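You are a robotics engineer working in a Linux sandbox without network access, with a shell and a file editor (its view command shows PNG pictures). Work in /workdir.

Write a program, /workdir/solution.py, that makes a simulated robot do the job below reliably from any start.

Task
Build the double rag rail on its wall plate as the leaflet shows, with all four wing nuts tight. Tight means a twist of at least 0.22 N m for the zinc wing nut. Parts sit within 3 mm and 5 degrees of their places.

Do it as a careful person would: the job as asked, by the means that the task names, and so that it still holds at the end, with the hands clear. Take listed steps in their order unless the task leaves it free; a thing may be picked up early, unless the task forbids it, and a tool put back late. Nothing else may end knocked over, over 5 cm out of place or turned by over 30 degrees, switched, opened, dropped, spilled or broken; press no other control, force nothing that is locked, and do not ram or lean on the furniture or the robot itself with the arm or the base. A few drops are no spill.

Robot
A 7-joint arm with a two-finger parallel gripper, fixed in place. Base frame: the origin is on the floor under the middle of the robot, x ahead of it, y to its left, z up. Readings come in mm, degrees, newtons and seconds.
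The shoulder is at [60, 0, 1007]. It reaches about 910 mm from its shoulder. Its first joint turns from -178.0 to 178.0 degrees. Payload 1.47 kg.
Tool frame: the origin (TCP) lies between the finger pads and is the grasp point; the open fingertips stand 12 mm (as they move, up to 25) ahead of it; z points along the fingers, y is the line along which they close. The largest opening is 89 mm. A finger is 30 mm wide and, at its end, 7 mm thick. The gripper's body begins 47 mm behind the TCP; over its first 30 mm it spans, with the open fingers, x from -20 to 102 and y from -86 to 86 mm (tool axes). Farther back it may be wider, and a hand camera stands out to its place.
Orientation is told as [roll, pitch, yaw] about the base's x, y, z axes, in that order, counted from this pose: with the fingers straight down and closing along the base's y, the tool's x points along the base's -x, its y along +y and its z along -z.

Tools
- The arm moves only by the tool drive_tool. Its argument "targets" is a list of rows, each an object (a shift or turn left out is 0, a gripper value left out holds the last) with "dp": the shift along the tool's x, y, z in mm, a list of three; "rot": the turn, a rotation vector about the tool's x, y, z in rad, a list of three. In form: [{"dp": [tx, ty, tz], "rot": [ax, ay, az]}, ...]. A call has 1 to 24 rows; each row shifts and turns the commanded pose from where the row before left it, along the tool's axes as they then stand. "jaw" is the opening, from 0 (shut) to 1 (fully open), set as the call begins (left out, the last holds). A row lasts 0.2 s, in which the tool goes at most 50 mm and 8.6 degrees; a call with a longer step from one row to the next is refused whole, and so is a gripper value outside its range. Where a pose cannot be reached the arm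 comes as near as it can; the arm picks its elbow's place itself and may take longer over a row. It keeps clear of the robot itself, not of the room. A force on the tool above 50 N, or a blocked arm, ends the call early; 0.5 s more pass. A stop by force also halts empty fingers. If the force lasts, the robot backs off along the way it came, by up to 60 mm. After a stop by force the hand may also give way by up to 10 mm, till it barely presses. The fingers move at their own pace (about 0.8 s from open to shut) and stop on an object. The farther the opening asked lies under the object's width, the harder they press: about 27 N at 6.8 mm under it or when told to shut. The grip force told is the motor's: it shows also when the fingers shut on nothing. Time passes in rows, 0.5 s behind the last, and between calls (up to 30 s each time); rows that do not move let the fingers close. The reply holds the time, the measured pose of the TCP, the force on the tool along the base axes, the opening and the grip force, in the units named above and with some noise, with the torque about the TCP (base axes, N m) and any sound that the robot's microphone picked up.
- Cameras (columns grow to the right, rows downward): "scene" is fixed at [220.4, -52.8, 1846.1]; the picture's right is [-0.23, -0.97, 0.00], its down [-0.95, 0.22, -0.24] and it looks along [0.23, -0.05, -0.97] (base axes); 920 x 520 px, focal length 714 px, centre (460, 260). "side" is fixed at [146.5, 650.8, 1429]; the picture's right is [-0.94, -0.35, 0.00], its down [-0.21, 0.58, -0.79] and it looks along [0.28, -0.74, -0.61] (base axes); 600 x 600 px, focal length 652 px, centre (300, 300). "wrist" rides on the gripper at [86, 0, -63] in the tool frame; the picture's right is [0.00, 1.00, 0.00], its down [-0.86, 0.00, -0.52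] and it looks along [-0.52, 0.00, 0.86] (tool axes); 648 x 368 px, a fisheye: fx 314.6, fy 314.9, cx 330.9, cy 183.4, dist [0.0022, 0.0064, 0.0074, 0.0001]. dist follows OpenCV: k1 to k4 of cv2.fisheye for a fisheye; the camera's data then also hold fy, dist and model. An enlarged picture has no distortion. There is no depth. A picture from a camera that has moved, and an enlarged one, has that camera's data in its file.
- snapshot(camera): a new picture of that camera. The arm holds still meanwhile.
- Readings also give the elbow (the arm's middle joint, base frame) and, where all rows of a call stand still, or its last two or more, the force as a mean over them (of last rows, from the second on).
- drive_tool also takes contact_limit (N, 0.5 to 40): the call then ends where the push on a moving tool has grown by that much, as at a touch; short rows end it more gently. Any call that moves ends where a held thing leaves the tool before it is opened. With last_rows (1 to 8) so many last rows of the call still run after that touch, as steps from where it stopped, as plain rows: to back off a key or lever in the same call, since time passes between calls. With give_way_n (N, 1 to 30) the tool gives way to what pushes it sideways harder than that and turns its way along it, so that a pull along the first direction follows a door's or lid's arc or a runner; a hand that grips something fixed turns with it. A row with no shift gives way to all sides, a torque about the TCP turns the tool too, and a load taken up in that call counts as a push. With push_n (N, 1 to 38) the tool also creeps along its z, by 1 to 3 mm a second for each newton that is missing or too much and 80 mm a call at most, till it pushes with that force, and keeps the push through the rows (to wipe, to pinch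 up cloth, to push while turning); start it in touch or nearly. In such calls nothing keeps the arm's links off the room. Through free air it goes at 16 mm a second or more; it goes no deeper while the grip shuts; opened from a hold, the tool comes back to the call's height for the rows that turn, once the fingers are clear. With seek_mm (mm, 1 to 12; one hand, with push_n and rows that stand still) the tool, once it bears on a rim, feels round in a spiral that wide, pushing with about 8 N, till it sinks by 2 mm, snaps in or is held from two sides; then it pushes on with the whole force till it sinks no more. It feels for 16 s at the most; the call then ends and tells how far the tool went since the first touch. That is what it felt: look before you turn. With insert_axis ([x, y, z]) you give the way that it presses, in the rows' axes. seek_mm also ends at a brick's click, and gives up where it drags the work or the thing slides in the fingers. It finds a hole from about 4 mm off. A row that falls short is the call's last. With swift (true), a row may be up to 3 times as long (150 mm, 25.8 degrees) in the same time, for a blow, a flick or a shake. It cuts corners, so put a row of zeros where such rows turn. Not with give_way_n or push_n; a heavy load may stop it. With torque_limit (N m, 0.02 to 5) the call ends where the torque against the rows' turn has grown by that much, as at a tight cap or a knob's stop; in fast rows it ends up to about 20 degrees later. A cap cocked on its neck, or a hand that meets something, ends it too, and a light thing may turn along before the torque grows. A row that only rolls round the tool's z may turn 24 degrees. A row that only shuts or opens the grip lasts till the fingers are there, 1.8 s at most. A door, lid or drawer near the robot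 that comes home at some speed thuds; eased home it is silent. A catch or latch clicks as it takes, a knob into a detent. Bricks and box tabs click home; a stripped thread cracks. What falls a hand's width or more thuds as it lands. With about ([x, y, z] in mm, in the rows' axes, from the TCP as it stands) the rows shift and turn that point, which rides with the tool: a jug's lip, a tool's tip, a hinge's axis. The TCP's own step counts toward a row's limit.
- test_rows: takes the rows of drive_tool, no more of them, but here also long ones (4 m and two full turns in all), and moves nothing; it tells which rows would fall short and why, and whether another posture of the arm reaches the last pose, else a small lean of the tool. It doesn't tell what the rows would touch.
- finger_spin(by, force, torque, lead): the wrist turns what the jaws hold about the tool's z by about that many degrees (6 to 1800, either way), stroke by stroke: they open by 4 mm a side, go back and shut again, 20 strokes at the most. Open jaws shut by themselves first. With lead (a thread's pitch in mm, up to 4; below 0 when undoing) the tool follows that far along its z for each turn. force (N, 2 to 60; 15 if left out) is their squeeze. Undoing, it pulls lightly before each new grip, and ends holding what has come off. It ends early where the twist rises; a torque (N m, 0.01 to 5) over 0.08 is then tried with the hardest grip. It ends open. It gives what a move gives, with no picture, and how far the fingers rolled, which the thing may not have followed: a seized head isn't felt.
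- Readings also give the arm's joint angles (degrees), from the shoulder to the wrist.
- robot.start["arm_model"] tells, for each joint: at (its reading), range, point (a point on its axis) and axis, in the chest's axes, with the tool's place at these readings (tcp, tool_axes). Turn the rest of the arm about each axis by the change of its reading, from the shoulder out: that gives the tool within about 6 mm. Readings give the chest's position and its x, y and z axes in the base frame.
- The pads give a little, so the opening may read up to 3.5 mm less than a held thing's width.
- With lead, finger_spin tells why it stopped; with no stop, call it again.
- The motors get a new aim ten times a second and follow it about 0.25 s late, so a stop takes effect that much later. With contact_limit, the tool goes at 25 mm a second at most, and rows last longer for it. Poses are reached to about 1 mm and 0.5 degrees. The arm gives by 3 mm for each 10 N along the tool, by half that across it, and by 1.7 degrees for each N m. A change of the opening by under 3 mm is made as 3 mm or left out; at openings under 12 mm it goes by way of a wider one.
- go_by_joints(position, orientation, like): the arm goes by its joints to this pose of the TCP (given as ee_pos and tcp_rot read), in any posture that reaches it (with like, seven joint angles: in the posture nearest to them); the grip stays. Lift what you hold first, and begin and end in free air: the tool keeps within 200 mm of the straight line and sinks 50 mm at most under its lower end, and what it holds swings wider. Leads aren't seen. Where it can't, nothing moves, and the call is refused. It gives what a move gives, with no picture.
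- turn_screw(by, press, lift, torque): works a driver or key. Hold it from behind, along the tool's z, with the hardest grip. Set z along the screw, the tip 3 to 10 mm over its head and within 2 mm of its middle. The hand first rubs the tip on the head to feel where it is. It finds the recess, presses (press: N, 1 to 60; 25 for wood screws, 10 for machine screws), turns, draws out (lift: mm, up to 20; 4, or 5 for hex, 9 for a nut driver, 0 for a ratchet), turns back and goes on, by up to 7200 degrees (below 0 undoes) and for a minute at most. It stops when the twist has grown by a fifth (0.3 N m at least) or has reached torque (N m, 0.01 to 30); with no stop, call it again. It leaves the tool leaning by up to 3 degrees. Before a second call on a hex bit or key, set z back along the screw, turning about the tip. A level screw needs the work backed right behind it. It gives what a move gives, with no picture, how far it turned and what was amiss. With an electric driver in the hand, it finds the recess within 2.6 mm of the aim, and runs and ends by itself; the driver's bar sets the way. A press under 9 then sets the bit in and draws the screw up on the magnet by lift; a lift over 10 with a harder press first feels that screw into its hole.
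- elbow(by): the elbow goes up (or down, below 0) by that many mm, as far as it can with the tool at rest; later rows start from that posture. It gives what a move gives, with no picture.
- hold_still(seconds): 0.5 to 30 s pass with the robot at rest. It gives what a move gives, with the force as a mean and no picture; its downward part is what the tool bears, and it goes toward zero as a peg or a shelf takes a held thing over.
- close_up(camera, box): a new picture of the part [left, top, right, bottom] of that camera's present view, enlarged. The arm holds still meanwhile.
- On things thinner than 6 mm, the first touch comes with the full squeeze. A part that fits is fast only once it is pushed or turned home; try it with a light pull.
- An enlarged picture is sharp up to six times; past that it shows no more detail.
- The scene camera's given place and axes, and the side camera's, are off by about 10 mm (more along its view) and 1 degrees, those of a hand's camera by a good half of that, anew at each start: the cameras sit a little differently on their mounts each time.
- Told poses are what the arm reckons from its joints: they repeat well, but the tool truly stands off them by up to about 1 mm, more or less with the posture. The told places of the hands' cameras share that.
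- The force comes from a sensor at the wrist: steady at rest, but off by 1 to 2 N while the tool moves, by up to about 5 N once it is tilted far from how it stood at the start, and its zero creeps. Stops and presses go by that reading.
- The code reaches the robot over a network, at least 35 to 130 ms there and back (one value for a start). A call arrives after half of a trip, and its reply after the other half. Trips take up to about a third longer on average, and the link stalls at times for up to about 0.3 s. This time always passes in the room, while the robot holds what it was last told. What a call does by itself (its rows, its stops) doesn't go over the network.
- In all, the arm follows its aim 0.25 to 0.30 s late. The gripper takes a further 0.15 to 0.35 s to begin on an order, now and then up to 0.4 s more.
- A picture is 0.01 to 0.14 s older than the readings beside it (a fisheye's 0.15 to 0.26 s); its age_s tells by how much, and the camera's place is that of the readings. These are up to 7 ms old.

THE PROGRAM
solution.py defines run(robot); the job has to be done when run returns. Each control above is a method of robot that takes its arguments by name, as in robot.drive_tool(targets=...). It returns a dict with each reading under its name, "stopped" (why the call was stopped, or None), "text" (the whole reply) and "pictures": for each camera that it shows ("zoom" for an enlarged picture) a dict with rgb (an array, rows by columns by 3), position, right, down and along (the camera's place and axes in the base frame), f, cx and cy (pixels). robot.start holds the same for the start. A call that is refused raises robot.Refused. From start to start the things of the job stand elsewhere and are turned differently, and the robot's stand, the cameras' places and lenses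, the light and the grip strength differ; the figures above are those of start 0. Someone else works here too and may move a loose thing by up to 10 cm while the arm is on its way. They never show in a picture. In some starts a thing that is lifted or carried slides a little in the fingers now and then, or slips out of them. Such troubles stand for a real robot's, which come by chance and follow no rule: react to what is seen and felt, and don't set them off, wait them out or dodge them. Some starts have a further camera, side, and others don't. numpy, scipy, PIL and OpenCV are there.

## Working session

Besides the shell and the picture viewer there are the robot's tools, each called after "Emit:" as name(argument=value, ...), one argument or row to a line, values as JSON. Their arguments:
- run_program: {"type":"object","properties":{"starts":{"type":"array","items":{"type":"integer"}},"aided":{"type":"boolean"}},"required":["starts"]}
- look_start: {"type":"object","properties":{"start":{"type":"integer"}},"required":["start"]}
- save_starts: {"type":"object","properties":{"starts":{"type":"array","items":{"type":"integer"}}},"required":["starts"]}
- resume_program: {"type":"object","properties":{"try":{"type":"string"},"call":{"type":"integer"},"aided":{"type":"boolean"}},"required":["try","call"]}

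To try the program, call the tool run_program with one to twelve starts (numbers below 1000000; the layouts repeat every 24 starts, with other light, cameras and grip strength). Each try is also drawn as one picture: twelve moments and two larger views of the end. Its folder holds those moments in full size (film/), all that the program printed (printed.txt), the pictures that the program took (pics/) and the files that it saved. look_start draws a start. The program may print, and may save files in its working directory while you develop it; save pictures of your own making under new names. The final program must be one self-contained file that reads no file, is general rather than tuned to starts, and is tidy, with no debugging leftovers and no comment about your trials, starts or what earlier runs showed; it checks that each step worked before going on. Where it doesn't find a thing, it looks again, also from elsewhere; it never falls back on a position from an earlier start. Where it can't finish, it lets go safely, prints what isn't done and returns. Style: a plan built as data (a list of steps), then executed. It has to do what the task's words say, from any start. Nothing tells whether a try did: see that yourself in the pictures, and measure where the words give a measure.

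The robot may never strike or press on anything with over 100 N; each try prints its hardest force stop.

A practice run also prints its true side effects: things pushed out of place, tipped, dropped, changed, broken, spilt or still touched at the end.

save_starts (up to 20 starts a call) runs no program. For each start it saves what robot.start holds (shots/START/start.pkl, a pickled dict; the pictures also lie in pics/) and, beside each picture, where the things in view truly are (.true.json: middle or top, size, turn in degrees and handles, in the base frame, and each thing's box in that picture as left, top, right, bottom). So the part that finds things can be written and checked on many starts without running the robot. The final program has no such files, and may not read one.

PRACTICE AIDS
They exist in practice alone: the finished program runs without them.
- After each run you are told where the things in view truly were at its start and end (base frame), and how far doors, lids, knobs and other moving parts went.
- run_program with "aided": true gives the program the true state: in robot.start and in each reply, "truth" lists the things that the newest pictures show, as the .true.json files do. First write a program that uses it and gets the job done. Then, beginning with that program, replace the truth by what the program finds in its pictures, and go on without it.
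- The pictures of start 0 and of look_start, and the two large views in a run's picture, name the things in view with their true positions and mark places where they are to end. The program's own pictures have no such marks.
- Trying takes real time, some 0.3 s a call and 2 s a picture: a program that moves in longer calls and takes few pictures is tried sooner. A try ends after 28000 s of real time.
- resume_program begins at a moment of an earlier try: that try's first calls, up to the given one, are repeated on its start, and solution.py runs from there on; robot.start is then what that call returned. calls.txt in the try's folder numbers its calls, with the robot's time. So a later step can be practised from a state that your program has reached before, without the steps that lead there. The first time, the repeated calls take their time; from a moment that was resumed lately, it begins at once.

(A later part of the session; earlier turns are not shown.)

```bash
cd /workdir; cat src/50_map.py src/60_scene.py src/70_work.py
```

```text
# ---------------------------------------------------------------------------
# Finding things on a map of the table, seen from above
# ---------------------------------------------------------------------------

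class Chart:
    """A grid of square cells laid level in the base frame, with its middle at the origin of a pose."""

    def __init__(self, T, size, cell):
        self.T, self.cell = T, cell
        self.shape = (round(size[1] / cell), round(size[0] / cell))
        self.middle = (np.array(self.shape[::-1]) - 1) / 2
        self.points = self.place(np.stack(np.indices(self.shape)[::-1], -1))

    def place(self, px):
        flat = (np.asarray(px) - self.middle) * self.cell
        return apply(self.T, np.concatenate([flat, np.zeros_like(flat[..., :1])], -1))

    def pixels(self, points):
        return apply(inv(self.T), points)[..., :2] / self.cell + self.middle

    def paint(self, image, points, value, grow=0.0):
        """Fills the outline of the points, grown by so many mm."""
        hull = cv2.convexHull(self.pixels(points).round().astype(np.int32))
        cv2.fillConvexPoly(image, hull, value)
        if grow:
            cv2.polylines(image, [hull], True, value, max(1, round(2 * grow / self.cell)))

    def matches(self, layers, rate, angles, apart, count, border=cv2.BORDER_CONSTANT):
        """The best places for a pattern, as (score, pose).

        rate(mean) gives the pattern's score everywhere; mean(layer, x, y, length, width) is that
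        layer's mean over a rectangle in the pattern's own frame.
        """
        side = int(math.hypot(*self.shape))
        best, best_angle = np.full(self.shape, -1e9, np.float32), np.zeros(self.shape)
        for angle in angles:
            warp = cv2.getRotationMatrix2D(tuple(self.middle), angle, 1.0)
            warp[:, 2] += side / 2 - self.middle
            turned = [cv2.warpAffine(layer, warp, (side, side), borderMode=border) for layer in layers]

            def mean(layer, x, y, length, width):
                box = cv2.blur(turned[layer], tuple(round(n / self.cell) // 2 * 2 + 1 for n in (length, width)))
                return np.roll(box, (-round(y / self.cell), -round(x / self.cell)), (0, 1))

            score = cv2.warpAffine(rate(mean), warp, self.shape[::-1], flags=cv2.WARP_INVERSE_MAP | cv2.INTER_LINEAR)
            best_angle[score > best] = angle
            best = np.maximum(best, score)
        found = []
        for _ in range(count):
            row, column = np.unravel_index(best.argmax(), self.shape)
            T = shift(self.place([column, row])) @ turn(Z * (heading(self.T[:3, 0]) + best_angle[row, column]))
            found.append((float(best[row, column]), T))
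            self.paint(best, apply(T, corners(apart)), -1e9)
        return found


def contrast(mean, layer, length, width, band):
    """How much more of a layer lies in a rectangle than in a band round it."""
    inner, outer = length * width, (length + 2 * band) * (width + 2 * band)
    inside = mean(layer, 0, 0, length, width)
    return inside - (mean(layer, 0, 0, length + 2 * band, width + 2 * band) * outer - inside * inner) / (outer - inner)


def hues(rgb):
    """Colours as green over red, blue over green, and brightness, all in logarithms."""
    red, green, blue = np.moveaxis(np.log(rgb + 3.0), -1, 0)
    return np.stack([green - red, blue - green, green], -1)


def likeness(hue, model, tolerance):
    return np.exp(-0.5 * np.sum(((hue - model) / tolerance) ** 2, -1)).astype(np.float32)


TABLE_HUE = np.array([-0.12, 0.0, -0.37])     # measured from the board's, as are all hues below
WOOD_TOLERANCE = np.array([0.045, 0.08, 0.4])


def find_board(view, around):
    """The likeliest pose of the board before a point: a light patch of its size in the darker table top."""
    chart = Chart(shift([around[0] + 350, around[1], BOARD_Z]), (1200, 1800), 8.0)
    hue = hues(view.sample(cv2.blur(view.rgb, (5, 5)), view.pixels(chart.points)))
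    seen = view.shows(chart.points.reshape(-1, 3)).reshape(chart.shape)
    cv2.setRNGSeed(0)
    _, _, shades = cv2.kmeans((hue[seen] / WOOD_TOLERANCE).astype(np.float32), 20, None,
                              (cv2.TERM_CRITERIA_MAX_ITER, 20, 0), 2, cv2.KMEANS_PP_CENTERS)
    length, width = BOARD_SIZE[:2]

    def rate(mean):
        light = np.maximum(contrast(mean, 0, length, width, 16) + contrast(mean, 0, length, width, 48), 0)
        dark = np.maximum(-contrast(mean, 1, length, width, 16) - contrast(mean, 1, length, width, 48), 0)
        return np.sqrt(light * dark) + light / 4

    found = []
    for shade in shades * WOOD_TOLERANCE:
        layers = [likeness(hue, shade + offset, WOOD_TOLERANCE) * seen for offset in (0, TABLE_HUE)]
        found += chart.matches(layers, rate, np.arange(0, 180, 3.0), (0, 0, 0), 1)
    return max(found, key=lambda match: match[0])


def mosaic(chart, views):
    """The chart's colours, each cell from the view that looks most steeply on it, and which cells are seen."""
    points = chart.points.reshape(-1, 3)
    steepness = np.array([unit(view.camera[:3, 3] - points)[:, 2] * view.shows(points) for view in views])
    colours = np.array([view.sample(view.rgb, view.pixels(chart.points)).reshape(-1, 3) for view in views])
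    rgb = colours[steepness.argmax(0), np.arange(len(points))]
    return rgb.reshape(*chart.shape, 3), steepness.max(0).reshape(chart.shape) > 0


def ramp(values, low, high):
    return np.clip((values - low) / (high - low), 0, 1).astype(np.float32)


def disc(diameter):
    return cv2.getStructuringElement(cv2.MORPH_ELLIPSE, (round(diameter) // 2 * 2 + 1,) * 2)


class Survey:
    """The board and the table round it, sorted by colour."""

    def __init__(self, views, board):
        self.chart = chart = Chart(board @ shift([0, 30, 5]), (1200, 560), 1.5)
        rgb, seen = mosaic(chart, views)
        local = apply(inv(board), chart.points)[..., :2]
        beyond = (np.abs(local) - BOARD_SIZE[:2] / 2).max(-1)
        hue = hues(rgb)
        hue -= np.median(hue[seen & (beyond < -10)], 0)
        tint = (hue[..., 0] - TABLE_HUE[0] * (beyond > 3)).astype(np.float32)
        self.green = ramp(hue[..., 0], 0.28, 0.4)
        self.dark = ramp(hue[..., 2], -0.15, -0.55)
        self.cloth = (hue[..., 1] < -0.4) & (hue[..., 0] < 0.15) & seen
        self.bulky = self.big_patches(((tint > 0.15) | self.cloth | ~seen) & (local[..., 1] > 0) & (beyond > 8))
        self.bulky &= local[..., 1] > BOARD_SIZE[1] / 2
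        self.steel = ramp(tint, 0.04, 0.1) * (1 - self.green)
        self.table_edge = self.near_edge(1 - ramp(tint, 0.05, 0.12))
        free = seen & (cv2.dilate(self.bulky, disc(7)) == 0) & (np.abs(local[..., 0]) < 540)
        free &= apply(inv(self.table_edge), chart.points)[..., 1] > 1
        sheen = cv2.morphologyEx(cv2.blur(tint * free, (5, 5)), cv2.MORPH_OPEN, disc(41))
        self.grey = ramp(tint - np.maximum(cv2.blur(sheen, (9, 9)), 0), 0.04, 0.1) * (1 - self.green) * free
        self.green *= free
        steps = cv2.morphologyEx(hue[..., 2].astype(np.float32), cv2.MORPH_GRADIENT, disc(3))
        self.busy = ramp(steps, 0.12, 0.35) * free * np.where(np.abs(beyond) < 4, 0.4, 1).astype(np.float32)

    @staticmethod
    def big_patches(mask):
        """The parts of a mask that are wider than any part of the kit, with their small holes filled."""
        _, labels, stats, _ = cv2.connectedComponentsWithStats((~mask).astype(np.uint8), connectivity=4)
        filled = (mask | (stats[labels, cv2.CC_STAT_AREA] < 9000)).astype(np.uint8)
        return cv2.dilate(cv2.morphologyEx(filled, cv2.MORPH_OPEN, disc(36)), disc(11)) & filled

    def near_edge(self, wood):
        def rate(mean):
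            return mean(0, 0, 12, 900, 21) - mean(0, 0, -12, 900, 21)

        local = apply(inv(self.chart.T), self.chart.points)
        wood[(local[..., 1] > -150) | (np.abs(local[..., 0]) > 450)] = 1
        return self.chart.matches([wood], rate, np.arange(-6, 6.1, 0.5), (0, 0, 0), 1, cv2.BORDER_REPLICATE)[0][1]

    def clutter(self):
        """The height to keep above: big things behind the board are taken to rise steeply from their rims."""
        cloth = cv2.dilate(self.cloth.astype(np.uint8), disc(9)) > 0
        rise = [np.minimum(2.2 * self.chart.cell * cv2.distanceTransform(mask, cv2.DIST_L2, 5), top)
                for mask, top in ((self.bulky, 80), (self.bulky & ~cloth, 270))]
        return TABLE_Z + np.maximum(*rise)

    def plate(self):
        def rate(mean):
            feet = [mean(0, x, 0, 50, 110) for x in (-STUD_X, STUD_X)]
            return np.minimum(*feet) - mean(0, 0, 0, 150, 110) + contrast(mean, 1, *PLATE_SIZE[:2], 10)

        _, T = self.chart.matches([self.steel, self.dark], rate, np.arange(0, 180, 2.0), (0, 0, 0), 1)[0]
        return shift(Z * (BOARD_Z - T[2, 3])) @ T

    def strike(self, points, views):
        """Leaves a thing that is accounted for out of all further searches."""
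        eye = min((view.camera[:3, 3] for view in views), key=lambda place: norm(place - points.mean(0)))
        cast = eye + (points - eye) * ((self.chart.T[2, 3] - eye[2]) / (points[:, 2:] - eye[2]))
        for layer in (self.green, self.grey, self.busy):
            self.chart.paint(layer, np.vstack([points, cast]), 0.0, 2.5)

    def spots(self, colour, count):
        """Where things of this colour seem to lie, as level poses."""
        def block(mean):
            return contrast(mean, 0, 112, 24, 9)

        def bar(mean):
            caps = np.minimum(mean(1, -CAP_X, 0, 12, 14), mean(1, CAP_X, 0, 12, 14))
            return contrast(mean, 0, 290, 9, 12) * (0.5 + 0.5 * caps)

        def small(mean):
            grey, busy = (np.maximum(contrast(mean, layer, 36, 21, 8), 0) for layer in (0, 1))
            return np.sqrt(grey * busy)

        layers, rate, step, apart, least = {
            "green": ([self.green], block, 5, (150, 36, 0), 0.3),
            "black": ([self.grey * self.dark], block, 5, (150, 36, 0), 0.3),
            "pale": ([self.grey * (1 - self.dark)], block, 5, (150, 36, 0), 0.3),
            "capped": ([self.grey, self.dark], bar, 1.5, (400, 30, 0), 0.25),
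            "small": ([self.grey, self.busy], small, 30, (56, 40, 0), 0.12)}[colour]
        return [T for score, T in self.chart.matches(layers, rate, np.arange(0, 180, step), apart, count)
                if score > least]


# ---------------------------------------------------------------------------
# What is known of the table
# ---------------------------------------------------------------------------

@dataclass(eq=False)
class Part:
    kind: Kind
    pose: np.ndarray
    built: bool = False

    @property
    def place(self):
        return self.pose[:3, 3]

    @property
    def outline(self):
        return apply(self.pose, corners(self.kind.size))

    @property
    def upright(self):
        up = abs(self.pose[2, 2]) if self.kind.two_sided else self.pose[2, 2]
        return self.kind is BAR or up > (0.9 if self.kind is NUT else 0.75)

    def boxes(self):
        if self.kind is BAR:
            level = levelled(self.pose)
            return [(level, (292, 14, 14))] + [(level @ shift(X * x), (18, 22, 22)) for x in (-CAP_X, CAP_X)]
        return [(self.pose, self.kind.size)]


@dataclass
class Scene:
    board: np.ndarray = None    # middle of the board's top, y away from the robot
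    plate: np.ndarray = None    # middle of the plate's underside, y away from the robot
    parts: list = field(default_factory=list)
    chart: Chart = None
    clutter: np.ndarray = None  # on the chart: the height to keep above other things

    def loose(self, kind):
        return [part for part in self.parts if part.kind is kind and not part.built]

    def move_plate(self, T):
        for part in self.parts:
            if part.built:
                part.pose = T @ inv(self.plate) @ part.pose
        self.plate = T

    def boxes(self, parts):
        """The board, the plate and these parts as (pose, size)."""
        found = [box for part in parts for box in part.boxes()]
        if self.board is not None:
            found.append((self.board @ shift(-Z * BOARD_SIZE[2] / 2), BOARD_SIZE))
            found += [(self.board @ shift(place), size) for place, size in BOARD_RESTS]
        if self.plate is not None:
            found.append((self.plate @ shift(Z * PLATE_SIZE[2] / 2), PLATE_SIZE))
            for x in (-STUD_X, STUD_X):
                found.append((self.plate @ shift([x, 0, FOOT_TOP / 2]), (55, 115, FOOT_TOP)))
                found += [(self.plate @ shift([x, y, STUD_TOP / 2]), (8, 8, STUD_TOP)) for y in (-STUD_Y, STUD_Y)]
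        return found

    def others(self, part):
        return [other for other in self.parts if other is not part]

    def solids(self, without=None, plate=True):
        """What may hide a thing from the camera."""
        things = [(BOARD, self.board), (PLATE, self.plate if plate else None)]
        things += [(part.kind.shape, part.pose) for part in self.others(without)]
        return [solid for shape, T in things if T is not None for solid in shape.solids_at(T)]

    def over_clutter(self, points):
        if self.clutter is None:
            return points[:, 2] - TABLE_Z
        px = np.clip(self.chart.pixels(points).round().astype(int), 0, np.array(self.chart.shape[::-1]) - 1)
        return points[:, 2] - self.clutter[px[:, 1], px[:, 0]]

    def distance(self, points, parts, far=40.0):
        """How far each point is from the table, the board, the plate or one of these parts, up to far."""
        nearest = np.minimum(self.over_clutter(points), far)
        low, high = points.min(0) - far, points.max(0) + far
        for T, size in self.boxes(parts):
            half = np.divide(size, 2)
            extent = np.abs(T[:3, :3]) @ half
            if np.all(T[:3, 3] + extent > low) and np.all(T[:3, 3] - extent < high):
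                out = np.abs((points - T[:3, 3]) @ T[:3, :3]) - half
                nearest = np.minimum(nearest, norm(np.maximum(out, 0), axis=1) + np.minimum(out.max(1), 0))
        return nearest

    def room(self, tools, opening, without=None):
        """The room that the hand has to spare at the worst of these poses."""
        points, needed = hand_points(round(opening))
        return min((self.distance(apply(T, points), self.others(without), 25.0) - needed).min() for T in tools)

    def identify(self, colour, spot, views, radius):
        """The part of this colour that the views show best near a level pose, and how well they show it."""
        found = []
        for kind in (kind for kind in KIT if kind.colour == colour):
            guesses = [spot @ attitude for attitude in attitudes(kind)]
            if kind is BAR:
                guesses.append(between_caps(spot, views))
            T, score = search(kind.shape, guesses, views, radius, 20 if kind is NUT else 8, FINE)
            afloat = self.distance(apply(T, kind.skin), []).min()
            T = shift(-Z * afloat) @ T if abs(afloat) < 2 else T
            found.append((Part(kind, T), score - 0.03 * np.clip(abs(afloat) - 2.5, 0, 4)))
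        return max(found, key=lambda entry: entry[1])


@functools.lru_cache(maxsize=None)
def attitudes(kind):
    """Ways in which a loose part may lie, to start fits from."""
    if kind is NUT:
        return [turn(Z * yaw) @ turn(X * tilt) @ turn(Z * spin) for tilt in range(0, 181, 20)
                for yaw in np.linspace(0, 360, max(1, round(18 * math.sin(math.radians(tilt)))), endpoint=False)
                for spin in range(0, 180, 20)]
    if kind is BAR:
        return [turn([0, pitch, yaw]) for pitch in (0, -2, 2) for yaw in (0, -1.5, 1.5)]
    rolls = (0, -22, 22, 90) + (() if kind.two_sided else (-90, 180))
    return [turn(Y * pitch) @ turn(X * roll) for roll in rolls for pitch in (0, -9, 9)]


def between_caps(spot, views):
    """A bar's pose from its two caps, each sought on its own."""
    a, b = (apply(sighted(CAP, spot @ turn(Z * yaw), views, 24)[1], X * CAP_X) for yaw in (0, 180))
    return levelled(pose(np.column_stack([unit(a - b), Y, Z]), (a + b) / 2))


def levelled(T):
    """The pose rolled about its x axis till its y axis is level."""
    return frame(T[:3, 3], Z - T[2, 0] * T[:3, 0], T[:3, 0])


def flat(T):
    return shift(T[:3, 3]) @ turn(Z * heading(T[:3, 0]))


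def facing_away(T):
    """A pose that is the same turned by half a turn, with its y away from the robot."""
    return T if np.dot(T[:2, 1], T[:2, 3]) > 0 else T @ turn(Z * 180)


# ---------------------------------------------------------------------------
# Getting about
# ---------------------------------------------------------------------------

TRAVEL_Z = BOARD_Z + 103.0      # nothing of the hand or its load travels lower
LOOK_DISTANCE = 220.0


class Setback(Exception):
    """Something did not work; a new look and a new try may mend it."""


class Mover:
    def __init__(self, robot):
        self.arm = Arm(robot)
        self.eye = Eye(self.arm)
        self.scene = Scene()
        self.held = None        # the part in the hand
        self.grip = None        # its pose in the tool's frame

    def lifted(self, T):
        """The pose, raised as far as it takes to travel safely."""
        points = np.vstack([hand_points(round(self.arm.opening))[0]]
                           + ([apply(self.grip, corners(self.held.kind.size))] if self.held else []))
        points = apply(T, points)
        return shift(Z * max(0, TRAVEL_Z - points[:, 2].min(), 15 - self.scene.over_clutter(points).min())) @ T

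    def route(self, goal):
        """Up, round and down."""
        start = self.arm.aim
        high = self.lifted(start)
        marks = [start, high] + [self.lifted(T) for T in self.arm.swing(high, self.lifted(goal))] + [goal]
        legs = [straight(a, b, 45.0, 8.4) for a, b in zip(marks, marks[1:]) if not np.allclose(a, b)]
        return sum(legs, []) or [goal]

    def travel(self, goal):
        if not self.arm.drive(self.route(goal)):
            raise Setback(f"the arm did not get through: {self.arm.reply['stopped'] or 'out of reach'}")
        self.arm.raise_elbow()

    def can_reach(self, goal, *then):
        return self.arm.reaches(self.route(goal) + list(then))

    def travel_to_one_of(self, goals):
        for goal in itertools.islice((T for T in goals if self.arm.strain(T) < 1.2), 12):
            if self.can_reach(goal):
                return self.travel(goal)
        raise Setback("no place to look from is in reach")

    def go_and_face(self, point, camera_heading, distance=LOOK_DISTANCE, tip=0.0):
        """Brings the camera before a point, if it can with this heading and the tool tipped so far toward it."""
        out = bearing(self.radial(point))
        options = []
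        for swerve, outward, back in itertools.product((0, 20, -20, 45, -45, 90, -90, 180), (0, 15, 30, -15), (0, 40)):
            angle = camera_heading + swerve
            lean = np.cross(bearing(angle), Z) * tip + np.cross(out, Z) * outward
            T = self.eye.station(point, distance + back, angle, lean)
            high = self.lifted(T)
            cost = abs(swerve) / 60 + abs(outward) / 30 + back / 60 + 3 * self.arm.strain(high)
            options.append((cost + (high[2, 3] - T[2, 3]) / 15, high))
        self.travel_to_one_of(cheapest(options))

    def radial(self, point):
        return heading(point - self.arm.shoulder)

    def look_at(self, points, pad, part=None, plate=True):
        return self.eye.look(points, pad, self.scene.solids(part, plate))


def cheapest(options):
    """The options of (cost, option) pairs, the cheapest first."""
    return [option for _, option in sorted(options, key=lambda pair: pair[0])]
```

```bash
cd /workdir; cat src/72_find.py src/75_grasp.py src/77_handle.py
```

```text
# ---------------------------------------------------------------------------
# Finding the board, the plate and the parts
# ---------------------------------------------------------------------------

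GOOD_FIT = 0.42


class Finder(Mover):
    def get_bearings(self):
        """Finds the board and the plate, and learns from the plate how the camera sits on the hand."""
        for angle in (10, -20, 40):
            point = self.arm.shoulder * [1, 1, 0] + bearing(angle) * 400 + Z * BOARD_Z
            self.travel_to_one_of(self.eye.overhead(point, height, angle) for height in (520, 470))
            score, board = find_board(self.eye.look(point, 700), self.arm.shoulder)
            if score > 0.55:
                break
        else:
            raise Setback("the board is not to be seen")
        board = facing_away(board)
        views = self.tiles(board)
        survey = Survey(views, board)
        self.scene.chart, self.scene.clutter = survey.chart, survey.clutter()
        self.scene.plate = self.calibrate(facing_away(survey.plate()))
        for view in views:
            view.camera = view.tool @ self.eye.mount
        guesses = [board @ shift([x, y, 0]) @ turn(Z * yaw)
                   for x in (-27, -9, 9, 27) for y in (-12, 12) for yaw in (-2, 0, 2)]
        self.scene.board, _ = search(BOARD, guesses, views, 0, len(guesses), (14, 9, 6, 4, 2.5, 1.5),
                                     slack=(60, 60, 0.01, 0.01, 0.01, 10))
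        self.take_stock(views)

    def tiles(self, board, y=10.0):
        """Views straight down on the board, from end to end."""
        views, away = [], heading(board[:3, 1])
        for x in (-345, -115, 115, 345):
            point = apply(board, [x, y, 0])
            self.travel_to_one_of(self.eye.overhead(point, height, away + swerve)
                                  for height in (450, 390) for swerve in (0, 25, -25))
            views.append(self.eye.look(point, 270))
        return views

    def calibrate(self, plate):
        side = min((-1, 1), key=lambda s: norm(apply(plate, X * s * STUD_X) - self.arm.shoulder))
        foot = shift([side * STUD_X, 0, 45])
        sightings = []
        for angle, tip in ((0, 28), (-100, 0), (-90, 28), (0, 0), (90, 28), (100, 0)):
            point = (plate @ foot)[:3, 3]
            self.go_and_face(point, heading(plate[:3, 1]) + angle, 215, tip)
            view = self.eye.look(point, 85)
            guesses = [T @ turn(Z * yaw, foot[:3, 3]) for T in along_sight(plate, view, range(-48, 49, 6))
                       for yaw in (-2.5, 0, 2.5)]
            seen, score = search(PLATE, guesses, [view], 35, 10)
            if score > 0.55:
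                sightings.append((view.tool, inv(view.camera) @ seen))
        while len(sightings) >= 4:
            plate, misses = self.eye.calibrate(sightings, apply(foot, corners((55, 100, 60))))
            if misses.max() < 0.8:
                return plate
            del sightings[misses.argmax()]
        raise Setback("the wall plate is not to be seen clearly")

    def take_stock(self, views):
        """Finds the loose parts: spots on the tiles, each looked at closely unless it is known already."""
        scene = self.scene
        survey = Survey(views, scene.board)
        scene.chart, scene.clutter = survey.chart, survey.clutter()
        known = [part for part in scene.parts if not part.built]
        scene.parts = [part for part in scene.parts if part.built]
        for x in (-STUD_X, STUD_X):
            survey.strike(apply(scene.plate @ shift([x, 0, 52]), corners((56, 116, 66))), views)
        for part in scene.parts:
            survey.strike(part.outline, views)
        for colour in dict.fromkeys(kind.colour for kind in KIT):
            wanted = sum(count for kind, count in KIT.items() if kind.colour == colour)
            alike = [part for part in known if part.kind.colour == colour]
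            for spot in survey.spots(colour, wanted + 3) + [flat(part.pose) for part in alike]:
                if sum(part.kind.colour == colour for part in scene.parts) >= wanted:
                    break
                part = next((part for part in alike if 0 < norm((part.place - spot[:3, 3])[:2]) < 10), None)
                part = part or self.examine(colour, spot)
                if part and all(norm(part.place - other.place) > 8 for other in scene.parts):
                    scene.parts.append(part)
                    survey.strike(part.outline, views)

    def examine(self, colour, spot):
        """Looks from two sides at where a part of this colour seems to lie; returns the part, if it is one."""
        point, radial = spot[:3, 3], self.radial(spot[:3, 3])
        size = next(kind.size for kind in KIT if kind.colour == colour)
        lengthwise = radial + wrap(2 * (heading(spot[:3, 0]) - radial)) / 2
        across = lengthwise - math.copysign(75, lengthwise - radial)
        stations = {"small": ((radial - 35, LOOK_DISTANCE, 20), (radial + 45, LOOK_DISTANCE, 0)),
                    "capped": ((lengthwise, 300, 25), (across, 300, 0))
                    }.get(colour, ((lengthwise, LOOK_DISTANCE, 15), (across, LOOK_DISTANCE, 0)))
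        views = []
        for station in stations:
            self.go_and_face(point, *station)
            views.append(self.look_at(apply(spot, corners(size)), 15))
        part, score = self.scene.identify(colour, spot, views, 14)
        LOG("examine", part.kind.name, score, part.pose, views, part.kind.shape)
        return part if score > GOOD_FIT else None

    def find_again(self, part):
        """Looks anew at a part that may have moved a little."""
        self.scene.parts.remove(part)
        found = self.examine(part.kind.colour, flat(part.pose))
        if not found or found.kind is not part.kind:
            raise Setback(f"the {part.kind.name} is not where it was")
        self.scene.parts.append(found)
        return found

    def sight_plate(self, point, pad=75.0):
        """Measures the plate afresh from where the hand is; tells whether it was seen."""
        view = self.look_at(point, pad, self.held, plate=False)
        if self.held:
            view.solids += self.held.kind.shape.solids_at(view.tool @ self.grip)
        slack = (10, 10, 0.5, 0.15, 0.15, 3)
        T, score = max(fit(PLATE, self.scene.plate, [view], FINE[1:], slack),
                       search(PLATE, [self.scene.plate], [view], 12, slack=slack), key=lambda found: found[1])
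        LOG("plate", "", score, T, [view], PLATE, self.scene.plate)
        if score > 0.5:
            self.scene.move_plate(T)
        return score > 0.5


# ---------------------------------------------------------------------------
# Choosing a grasp
# ---------------------------------------------------------------------------

@dataclass
class Hold:
    """A way to take a part, but for how deep the fingers go and how wide they open."""
    axes: np.ndarray        # of the tool
    centre: np.ndarray      # a point in the middle plane of the pads
    closing: np.ndarray     # the normal of the faces that the pads meet


@dataclass
class Grasp:
    tool: np.ndarray
    opening: float
    width: float
    bite: float


def square_to(closing, down):
    """The tool's axes for closing along one vector and pointing as near along another as can be."""
    down = unit(down - closing * np.dot(down, closing))
    return pose(np.column_stack([np.cross(closing, down), closing, down]))


def long_holds(part):
    """Holds across a block or a bar, with their costs."""
    if part.kind is BAR:
        closing, slides = levelled(part.pose)[:3, 1], (0, -20, 20, -45, 45)
        rolls = {0: 0, -10: 0.1, 10: 0.1, -20: 0.3, 20: 0.3}
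    else:
        closing, slides = min(part.pose[:3, 1:3].T, key=lambda axis: abs(axis[2])), (0, -14, 14, -28, 28, -42, 42)
        rolls = {0: 0, -9: 2.0, 9: 2.0, -17: 2.6, 17: 2.6, -25: 3.4, 25: 3.4}
    along = part.pose[:3, 0]
    down = np.cross(along, closing) * -np.sign(np.cross(along, closing)[2])
    for side, pitch, roll, slide in itertools.product((1, -1), (0, -10, 10, -20, 20, -30, 30), rolls, slides):
        axes = square_to(side * closing, down) @ turn(Y * pitch) @ turn(X * roll)
        yield (abs(pitch) / 25 + rolls[roll] + abs(slide) / 50,
               Hold(axes, part.place + along * slide, closing))


def nut_holds(part):
    """An upright nut is taken by its hub, any other by its wing tips; if need be, anyhow."""
    wings, faces, axis = part.pose[:3, :3].T
    for side, pitch in itertools.product((1, -1), (0, -10, 10, -20, 20, -30, 30, 45, 60)):
        if part.upright:
            yield abs(pitch) / 5, Hold(square_to(side * faces, -axis) @ turn(Y * pitch), part.place, faces)
        elif abs(wings[2]) < 0.75:
            for level, swivel, inset in itertools.product((1, 0.5, 0), (0, -12, 12), (8, 0, -8)):
                closing = unit(wings * [1, 1, 1 - level])
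                axes = square_to(side * closing, -Z) @ turn(Y * pitch) @ turn(Z * swivel)
                if angle_between(closing, wings) < 23 and (level == 1 or abs(wings[2]) > 0.1):
                    yield (abs(pitch) / 50 + abs(swivel) / 12 + angle_between(closing, wings) / 60,
                           Hold(axes, part.place + axis * 4.5 + axes[:3, 0] * inset, axes[:3, 1]))
    out = np.cross(unit(part.place * [1, 1, 0]), Z)
    for angle, lean, slide in itertools.product(range(0, 360, 15), (0, 12, 24, -12), (0, -9, 9)):
        axes = turn(out * lean) @ upright_tool(None, angle)
        askew = min(angle_between(axes[:3, 1], sign * line) for sign in (1, -1) for line in (wings, faces, axis))
        yield (8 + askew / 15 + abs(lean) / 20 + abs(slide) / 15,
               Hold(axes, part.place + axes[:3, 0] * slide, axes[:3, 1]))


def fit_fingers(scene, part, hold):
    """The best grasp of this hold for which the hand has room, and what it falls short of the ideal."""
    skin = (apply(part.pose, part.kind.skin) - hold.centre) @ hold.axes[:3, :3]
    column = skin[np.abs(skin[:, 0]) < 16]
    out = column @ (hold.closing @ hold.axes[:3, :3])
    rim = max(column[side * out > (side * out).max() - 0.35, 2].min() for side in (1, -1))
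    for bite in np.arange(part.kind.bite, 2.4 if part.kind is NUT else 3.4, -0.75):
        between = column[column[:, 2] < rim + bite, 1]
        middle, width = (between.max() + between.min()) / 2, np.ptp(between)
        tool = shift(hold.centre) @ hold.axes @ shift([0, middle, rim + bite - tip_reach(width)])
        if scene.room([tool], width, part) < -0.6:
            continue
        for spare in (6.0, 4.0, 2.5) if bite > 5 else (4.0, 2.5):
            way = [tool @ shift(-Z * back) for back in (0, 8, 20, 40, HOVER)]
            if scene.room(way, width + 2 * spare, part) >= 0:
                shortfall = 4 * (1 - bite / part.kind.bite) ** 2 + (6 - spare) / 8
                return shortfall, Grasp(tool, width + 2 * spare, width, bite)
    return None


def ways_down(kind, grip, width):
    """How a part held like this can be set down on a bare top, as costs and poses of the tool over the spot.

    Right side up is best. A part may be let go at some slant, from which it falls to its rest.
    """
    along, side, up = grip[:3, :3].T
    back = -Z if kind is NUT else unit(along * along[2] - Z)
    rests = [(0, up, 24 if kind is NUT else 40), (3, side, 8), (3, -side, 8), (7, back, 0)]
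    if kind.two_sided:
        rests.append((0, -up, 40))
    hand, needed = hand_points(round(width + 10))
    for cost, top, most in rests:
        for slant in np.arange(0, min(most, angle_between(top, back)) + 1, 4):
            axes = inv(frame(None, apply(turn(unit(np.cross(top, back)) * slant), top), along))
            underside = apply(axes @ grip, kind.skin)[:, 2].min()
            fall = max(0.0, underside - (hand @ axes[2, :3] - needed).min() + 0.1)
            if fall < 3.5:
                lift = Z * (fall - underside) - apply(axes, grip[:3, 3]) * [1, 1, 0]
                yield cost + slant / 20 + fall / 3, shift(lift) @ axes


HOVER = 55.0    # from how far the fingers come in


def grasps(scene, arm, part, count=10):
    """The best grasps for a part, by cost."""
    holds = [(cost + 2.5 * strain ** 2 + 0.1 * abs(arm.polar(T)[5]) / 90, hold)
             for cost, hold in (nut_holds if part.kind is NUT else long_holds)(part)
             for T in [shift(hold.centre) @ hold.axes @ shift(-Z * 20)]
             for strain in [arm.strain(T)] if strain < 1.15]
    found = []
    for cost, hold in sorted(holds, key=lambda pair: pair[0]):
        if sum(total <= cost for total, _ in found) >= count:
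            break
        fitted = fit_fingers(scene, part, hold)
        if fitted:
            shortfall, grasp = fitted
            if not part.upright:
                cost += min((c for c, _ in ways_down(part.kind, inv(grasp.tool) @ part.pose, grasp.width)), default=9)
            found.append((cost + shortfall, grasp))
    return cheapest(found)


# ---------------------------------------------------------------------------
# Taking parts up and setting them down
# ---------------------------------------------------------------------------

class Handler(Finder):
    def lower(self, goal, slow=6.0, limit=7.0):
        """Moves straight to a pose, the last slow mm gently; returns how far short of it something is in the way."""
        way = unit(goal[:3, 3] - self.arm.aim[:3, 3])
        short = math.inf
        while True:
            poses = straight(self.arm.aim, goal, 1.0)
            if len(poses) > slow + 2:
                near = shift(-way * slow) @ goal
                poses = straight(self.arm.aim, near, 3.5) + straight(near, goal, 1.0)
            if self.arm.drive(poses, contact_limit=limit):
                return 0.0
            before, short = short, max(float(np.dot(goal[:3, 3] - self.arm.pose[:3, 3], way)), 0.0)
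            if short < 0.8 or short > before - 0.6:
                return short

    def back_off(self, distance):
        self.arm.line(self.arm.aim @ shift(-Z * distance), 10.0)

    def take(self, part):
        """Takes a part up."""
        arm = self.arm
        for grasp in grasps(self.scene, arm, part)[:25]:
            if self.can_reach(grasp.tool @ shift(-Z * HOVER), grasp.tool):
                break
        else:
            raise Setback(f"there is no way to take the {part.kind.name}")
        grip = inv(grasp.tool) @ part.pose
        LOG("grasp", f"open {grasp.opening:.0f} width {grasp.width:.0f} bite {grasp.bite} polar {arm.polar(grasp.tool).round()}", 0, grip)
        arm.drive(straight(arm.aim, self.lifted(arm.aim), 30.0), jaw=grasp.opening / FULL_OPENING)
        self.travel(grasp.tool @ shift(-Z * HOVER))
        if part.kind is BAR:
            arm.line(shift(Z * 40) @ arm.aim)
            end = max((-CAP_X, CAP_X), key=lambda x: np.dot(x * part.pose[:3, 0], -grasp.tool[:3, 0]))
            view, slack = self.look_at(apply(part.pose, X * end), 25, part), (1, 1, 1, 0.3, 0.3, 0.3)
        else:
            view, slack = self.look_at(part.outline, 8, part), (2, 2, 1, 1.5, 1.5, 2)
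        T, score = fit(part.kind.shape, part.pose, [view], FINE[1:], slack)
        LOG("hover", part.kind.name, score, T, [view], part.kind.shape, part.pose)
        if score < 0.8 * GOOD_FIT:
            self.scene.parts.remove(part)
            raise Setback(f"the {part.kind.name} is not where it was")
        if part.kind is not BAR:
            part.pose = T
        tool = shift(T[:3, 3] - apply(grasp.tool, grip[:3, 3])) @ grasp.tool
        arm.line(tool @ shift(-Z * HOVER))
        deeper = 1.0 if grasp.bite < 5 else 0.0     # a shallow grasp feels for what the part lies on
        if self.lower(tool @ shift(Z * deeper), limit=4.0) > deeper + 1.5:
            self.back_off(HOVER)
            raise Setback(f"the fingers met something beside the {part.kind.name}")
        arm.jaws(0)
        LOG("shut", f"width {arm.opening} force {arm.reply['grip_force']} {arm.reply['contact_force']}", 0, inv(arm.pose) @ part.pose)
        if not 0.55 * grasp.width - 3.5 < arm.opening < grasp.width + 4:
            arm.jaws(grasp.opening)
            self.back_off(HOVER)
            raise Setback(f"the fingers missed the {part.kind.name}")
        self.held, self.grip = part, inv(arm.pose) @ part.pose
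        if part.kind is BAR:
            along = unit(self.grip[:3, 0] * [1, 0, 1])
            self.grip = frame(self.grip[:3, 3] * [1, 0, 1], along[2] * along - Z, along)
        self.scene.parts.remove(part)
        arm.line(shift(Z * 12) @ arm.aim, 3.0)
        self.travel(self.lifted(arm.aim))

    def sight_held(self):
        """Measures how the part sits in the hand."""
        kind = self.held.kind
        self.arm.rest()
        if self.arm.opening < 2.5:
            name, self.held = kind.name, None
            raise Setback(f"the {name} slipped out of the fingers")
        if kind is BAR:
            return True
        expected = self.arm.pose @ self.grip
        view = self.eye.look(apply(expected, corners(kind.size)), 6)
        rolls = [expected @ turn(axis * angle) for axis in (X, Y) for angle in (-14, -7, 7, 14)]
        slack = (8, 8, 8, 10, 10, 10)
        T, score = fit(kind.shape, expected, [view], FINE[1:], slack)
        other, better = search(kind.shape, [expected] + rolls, [view], 8, 9, slack=slack)
        if better > score + 0.03:
            T, score = other, better
        LOG("held", kind.name, score, inv(view.tool) @ T, [view], kind.shape, self.grip, T)
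        if score > 0.8 * GOOD_FIT:
            self.grip = inv(view.tool) @ T
        return score > 0.8 * GOOD_FIT

    def let_go(self, spare=5.0, built=False):
        """Opens the fingers and draws them back; the part is noted where it is."""
        part, self.held = self.held, None
        part.pose, part.built = self.arm.pose @ self.grip, built
        self.scene.parts.append(part)
        self.arm.jaws(self.arm.opening + 2 + 2 * spare)
        self.back_off(30)
        return part

    def is_free(self, spot, kind):
        """Whether a level pose is a place on the board with room for a part and for the hand round it."""
        half = np.array([25, 25, 0] if kind is NUT else [kind.size[0] / 2, 20, 0])
        if np.any(np.abs(apply(inv(self.scene.board) @ spot, corners(2 * half))[:, :2]) > BOARD_SIZE[:2] / 2 - 8):
            return False
        space = box_points(Z * 7 - half - [8, 14, 0], Z * 7 + half + [8, 14, 0], 8)
        if kind is NUT:
            space = np.vstack([space] + [spokes(Z, 60) * radius + Z * 55 for radius in (70, 95, 120)])
        return self.scene.distance(apply(spot, space), self.scene.parts).min() > 6.9

    def berths(self):
        """Poses of the tool that set the held part down on a free place of the board, the best first."""
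        arm, kind = self.arm, self.held.kind
        foot = shift([*arm.shoulder[:2], self.scene.board[2, 3]])
        options = []
        for cost, tool in ways_down(kind, self.grip, arm.opening):
            for reach, yaw in itertools.product(range(300, 601, 25), range(0, 360, 15)):
                strain = arm.strain(foot @ shift(X * reach) @ turn(Z * yaw) @ tool)
                if strain < 0.8:
                    options.append((cost + abs(reach - 450) / 300 + 2 * strain, (reach, yaw, tool)))

        @functools.lru_cache(maxsize=None)
        def free_spots(reach, yaw):
            spots = (foot @ turn(Z * (self.radial(arm.pose[:3, 3]) + swing)) @ shift(X * reach) @ turn(Z * yaw)
                     for swing in sorted(range(-140, 141, 4), key=abs))
            return [spot for spot in spots if self.is_free(spot, kind)]

        return (spot @ tool for reach, yaw, tool in cheapest(options) for spot in free_spots(reach, yaw))

    def set_down(self):
        """Sets the held part down on a free place of the board, and returns it."""
        roomy = (T for T in self.berths() if self.scene.room(
            [T, T @ shift(-Z * 30), shift(Z * 30) @ T, shift(Z * 70) @ T], self.arm.opening + 10) >= -0.1)
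        for T in itertools.islice(roomy, 40):
            if self.can_reach(shift(Z * 15) @ T, T):
                LOG("berth", str(self.arm.polar(T).round()), 0, T @ self.grip)
                self.travel(shift(Z * 15) @ T)
                LOG("short", "", self.lower(T, limit=4.0), self.arm.pose)
                return self.let_go(3.0)
        raise Setback(f"there is no place to set the {self.held.kind.name} down")
```

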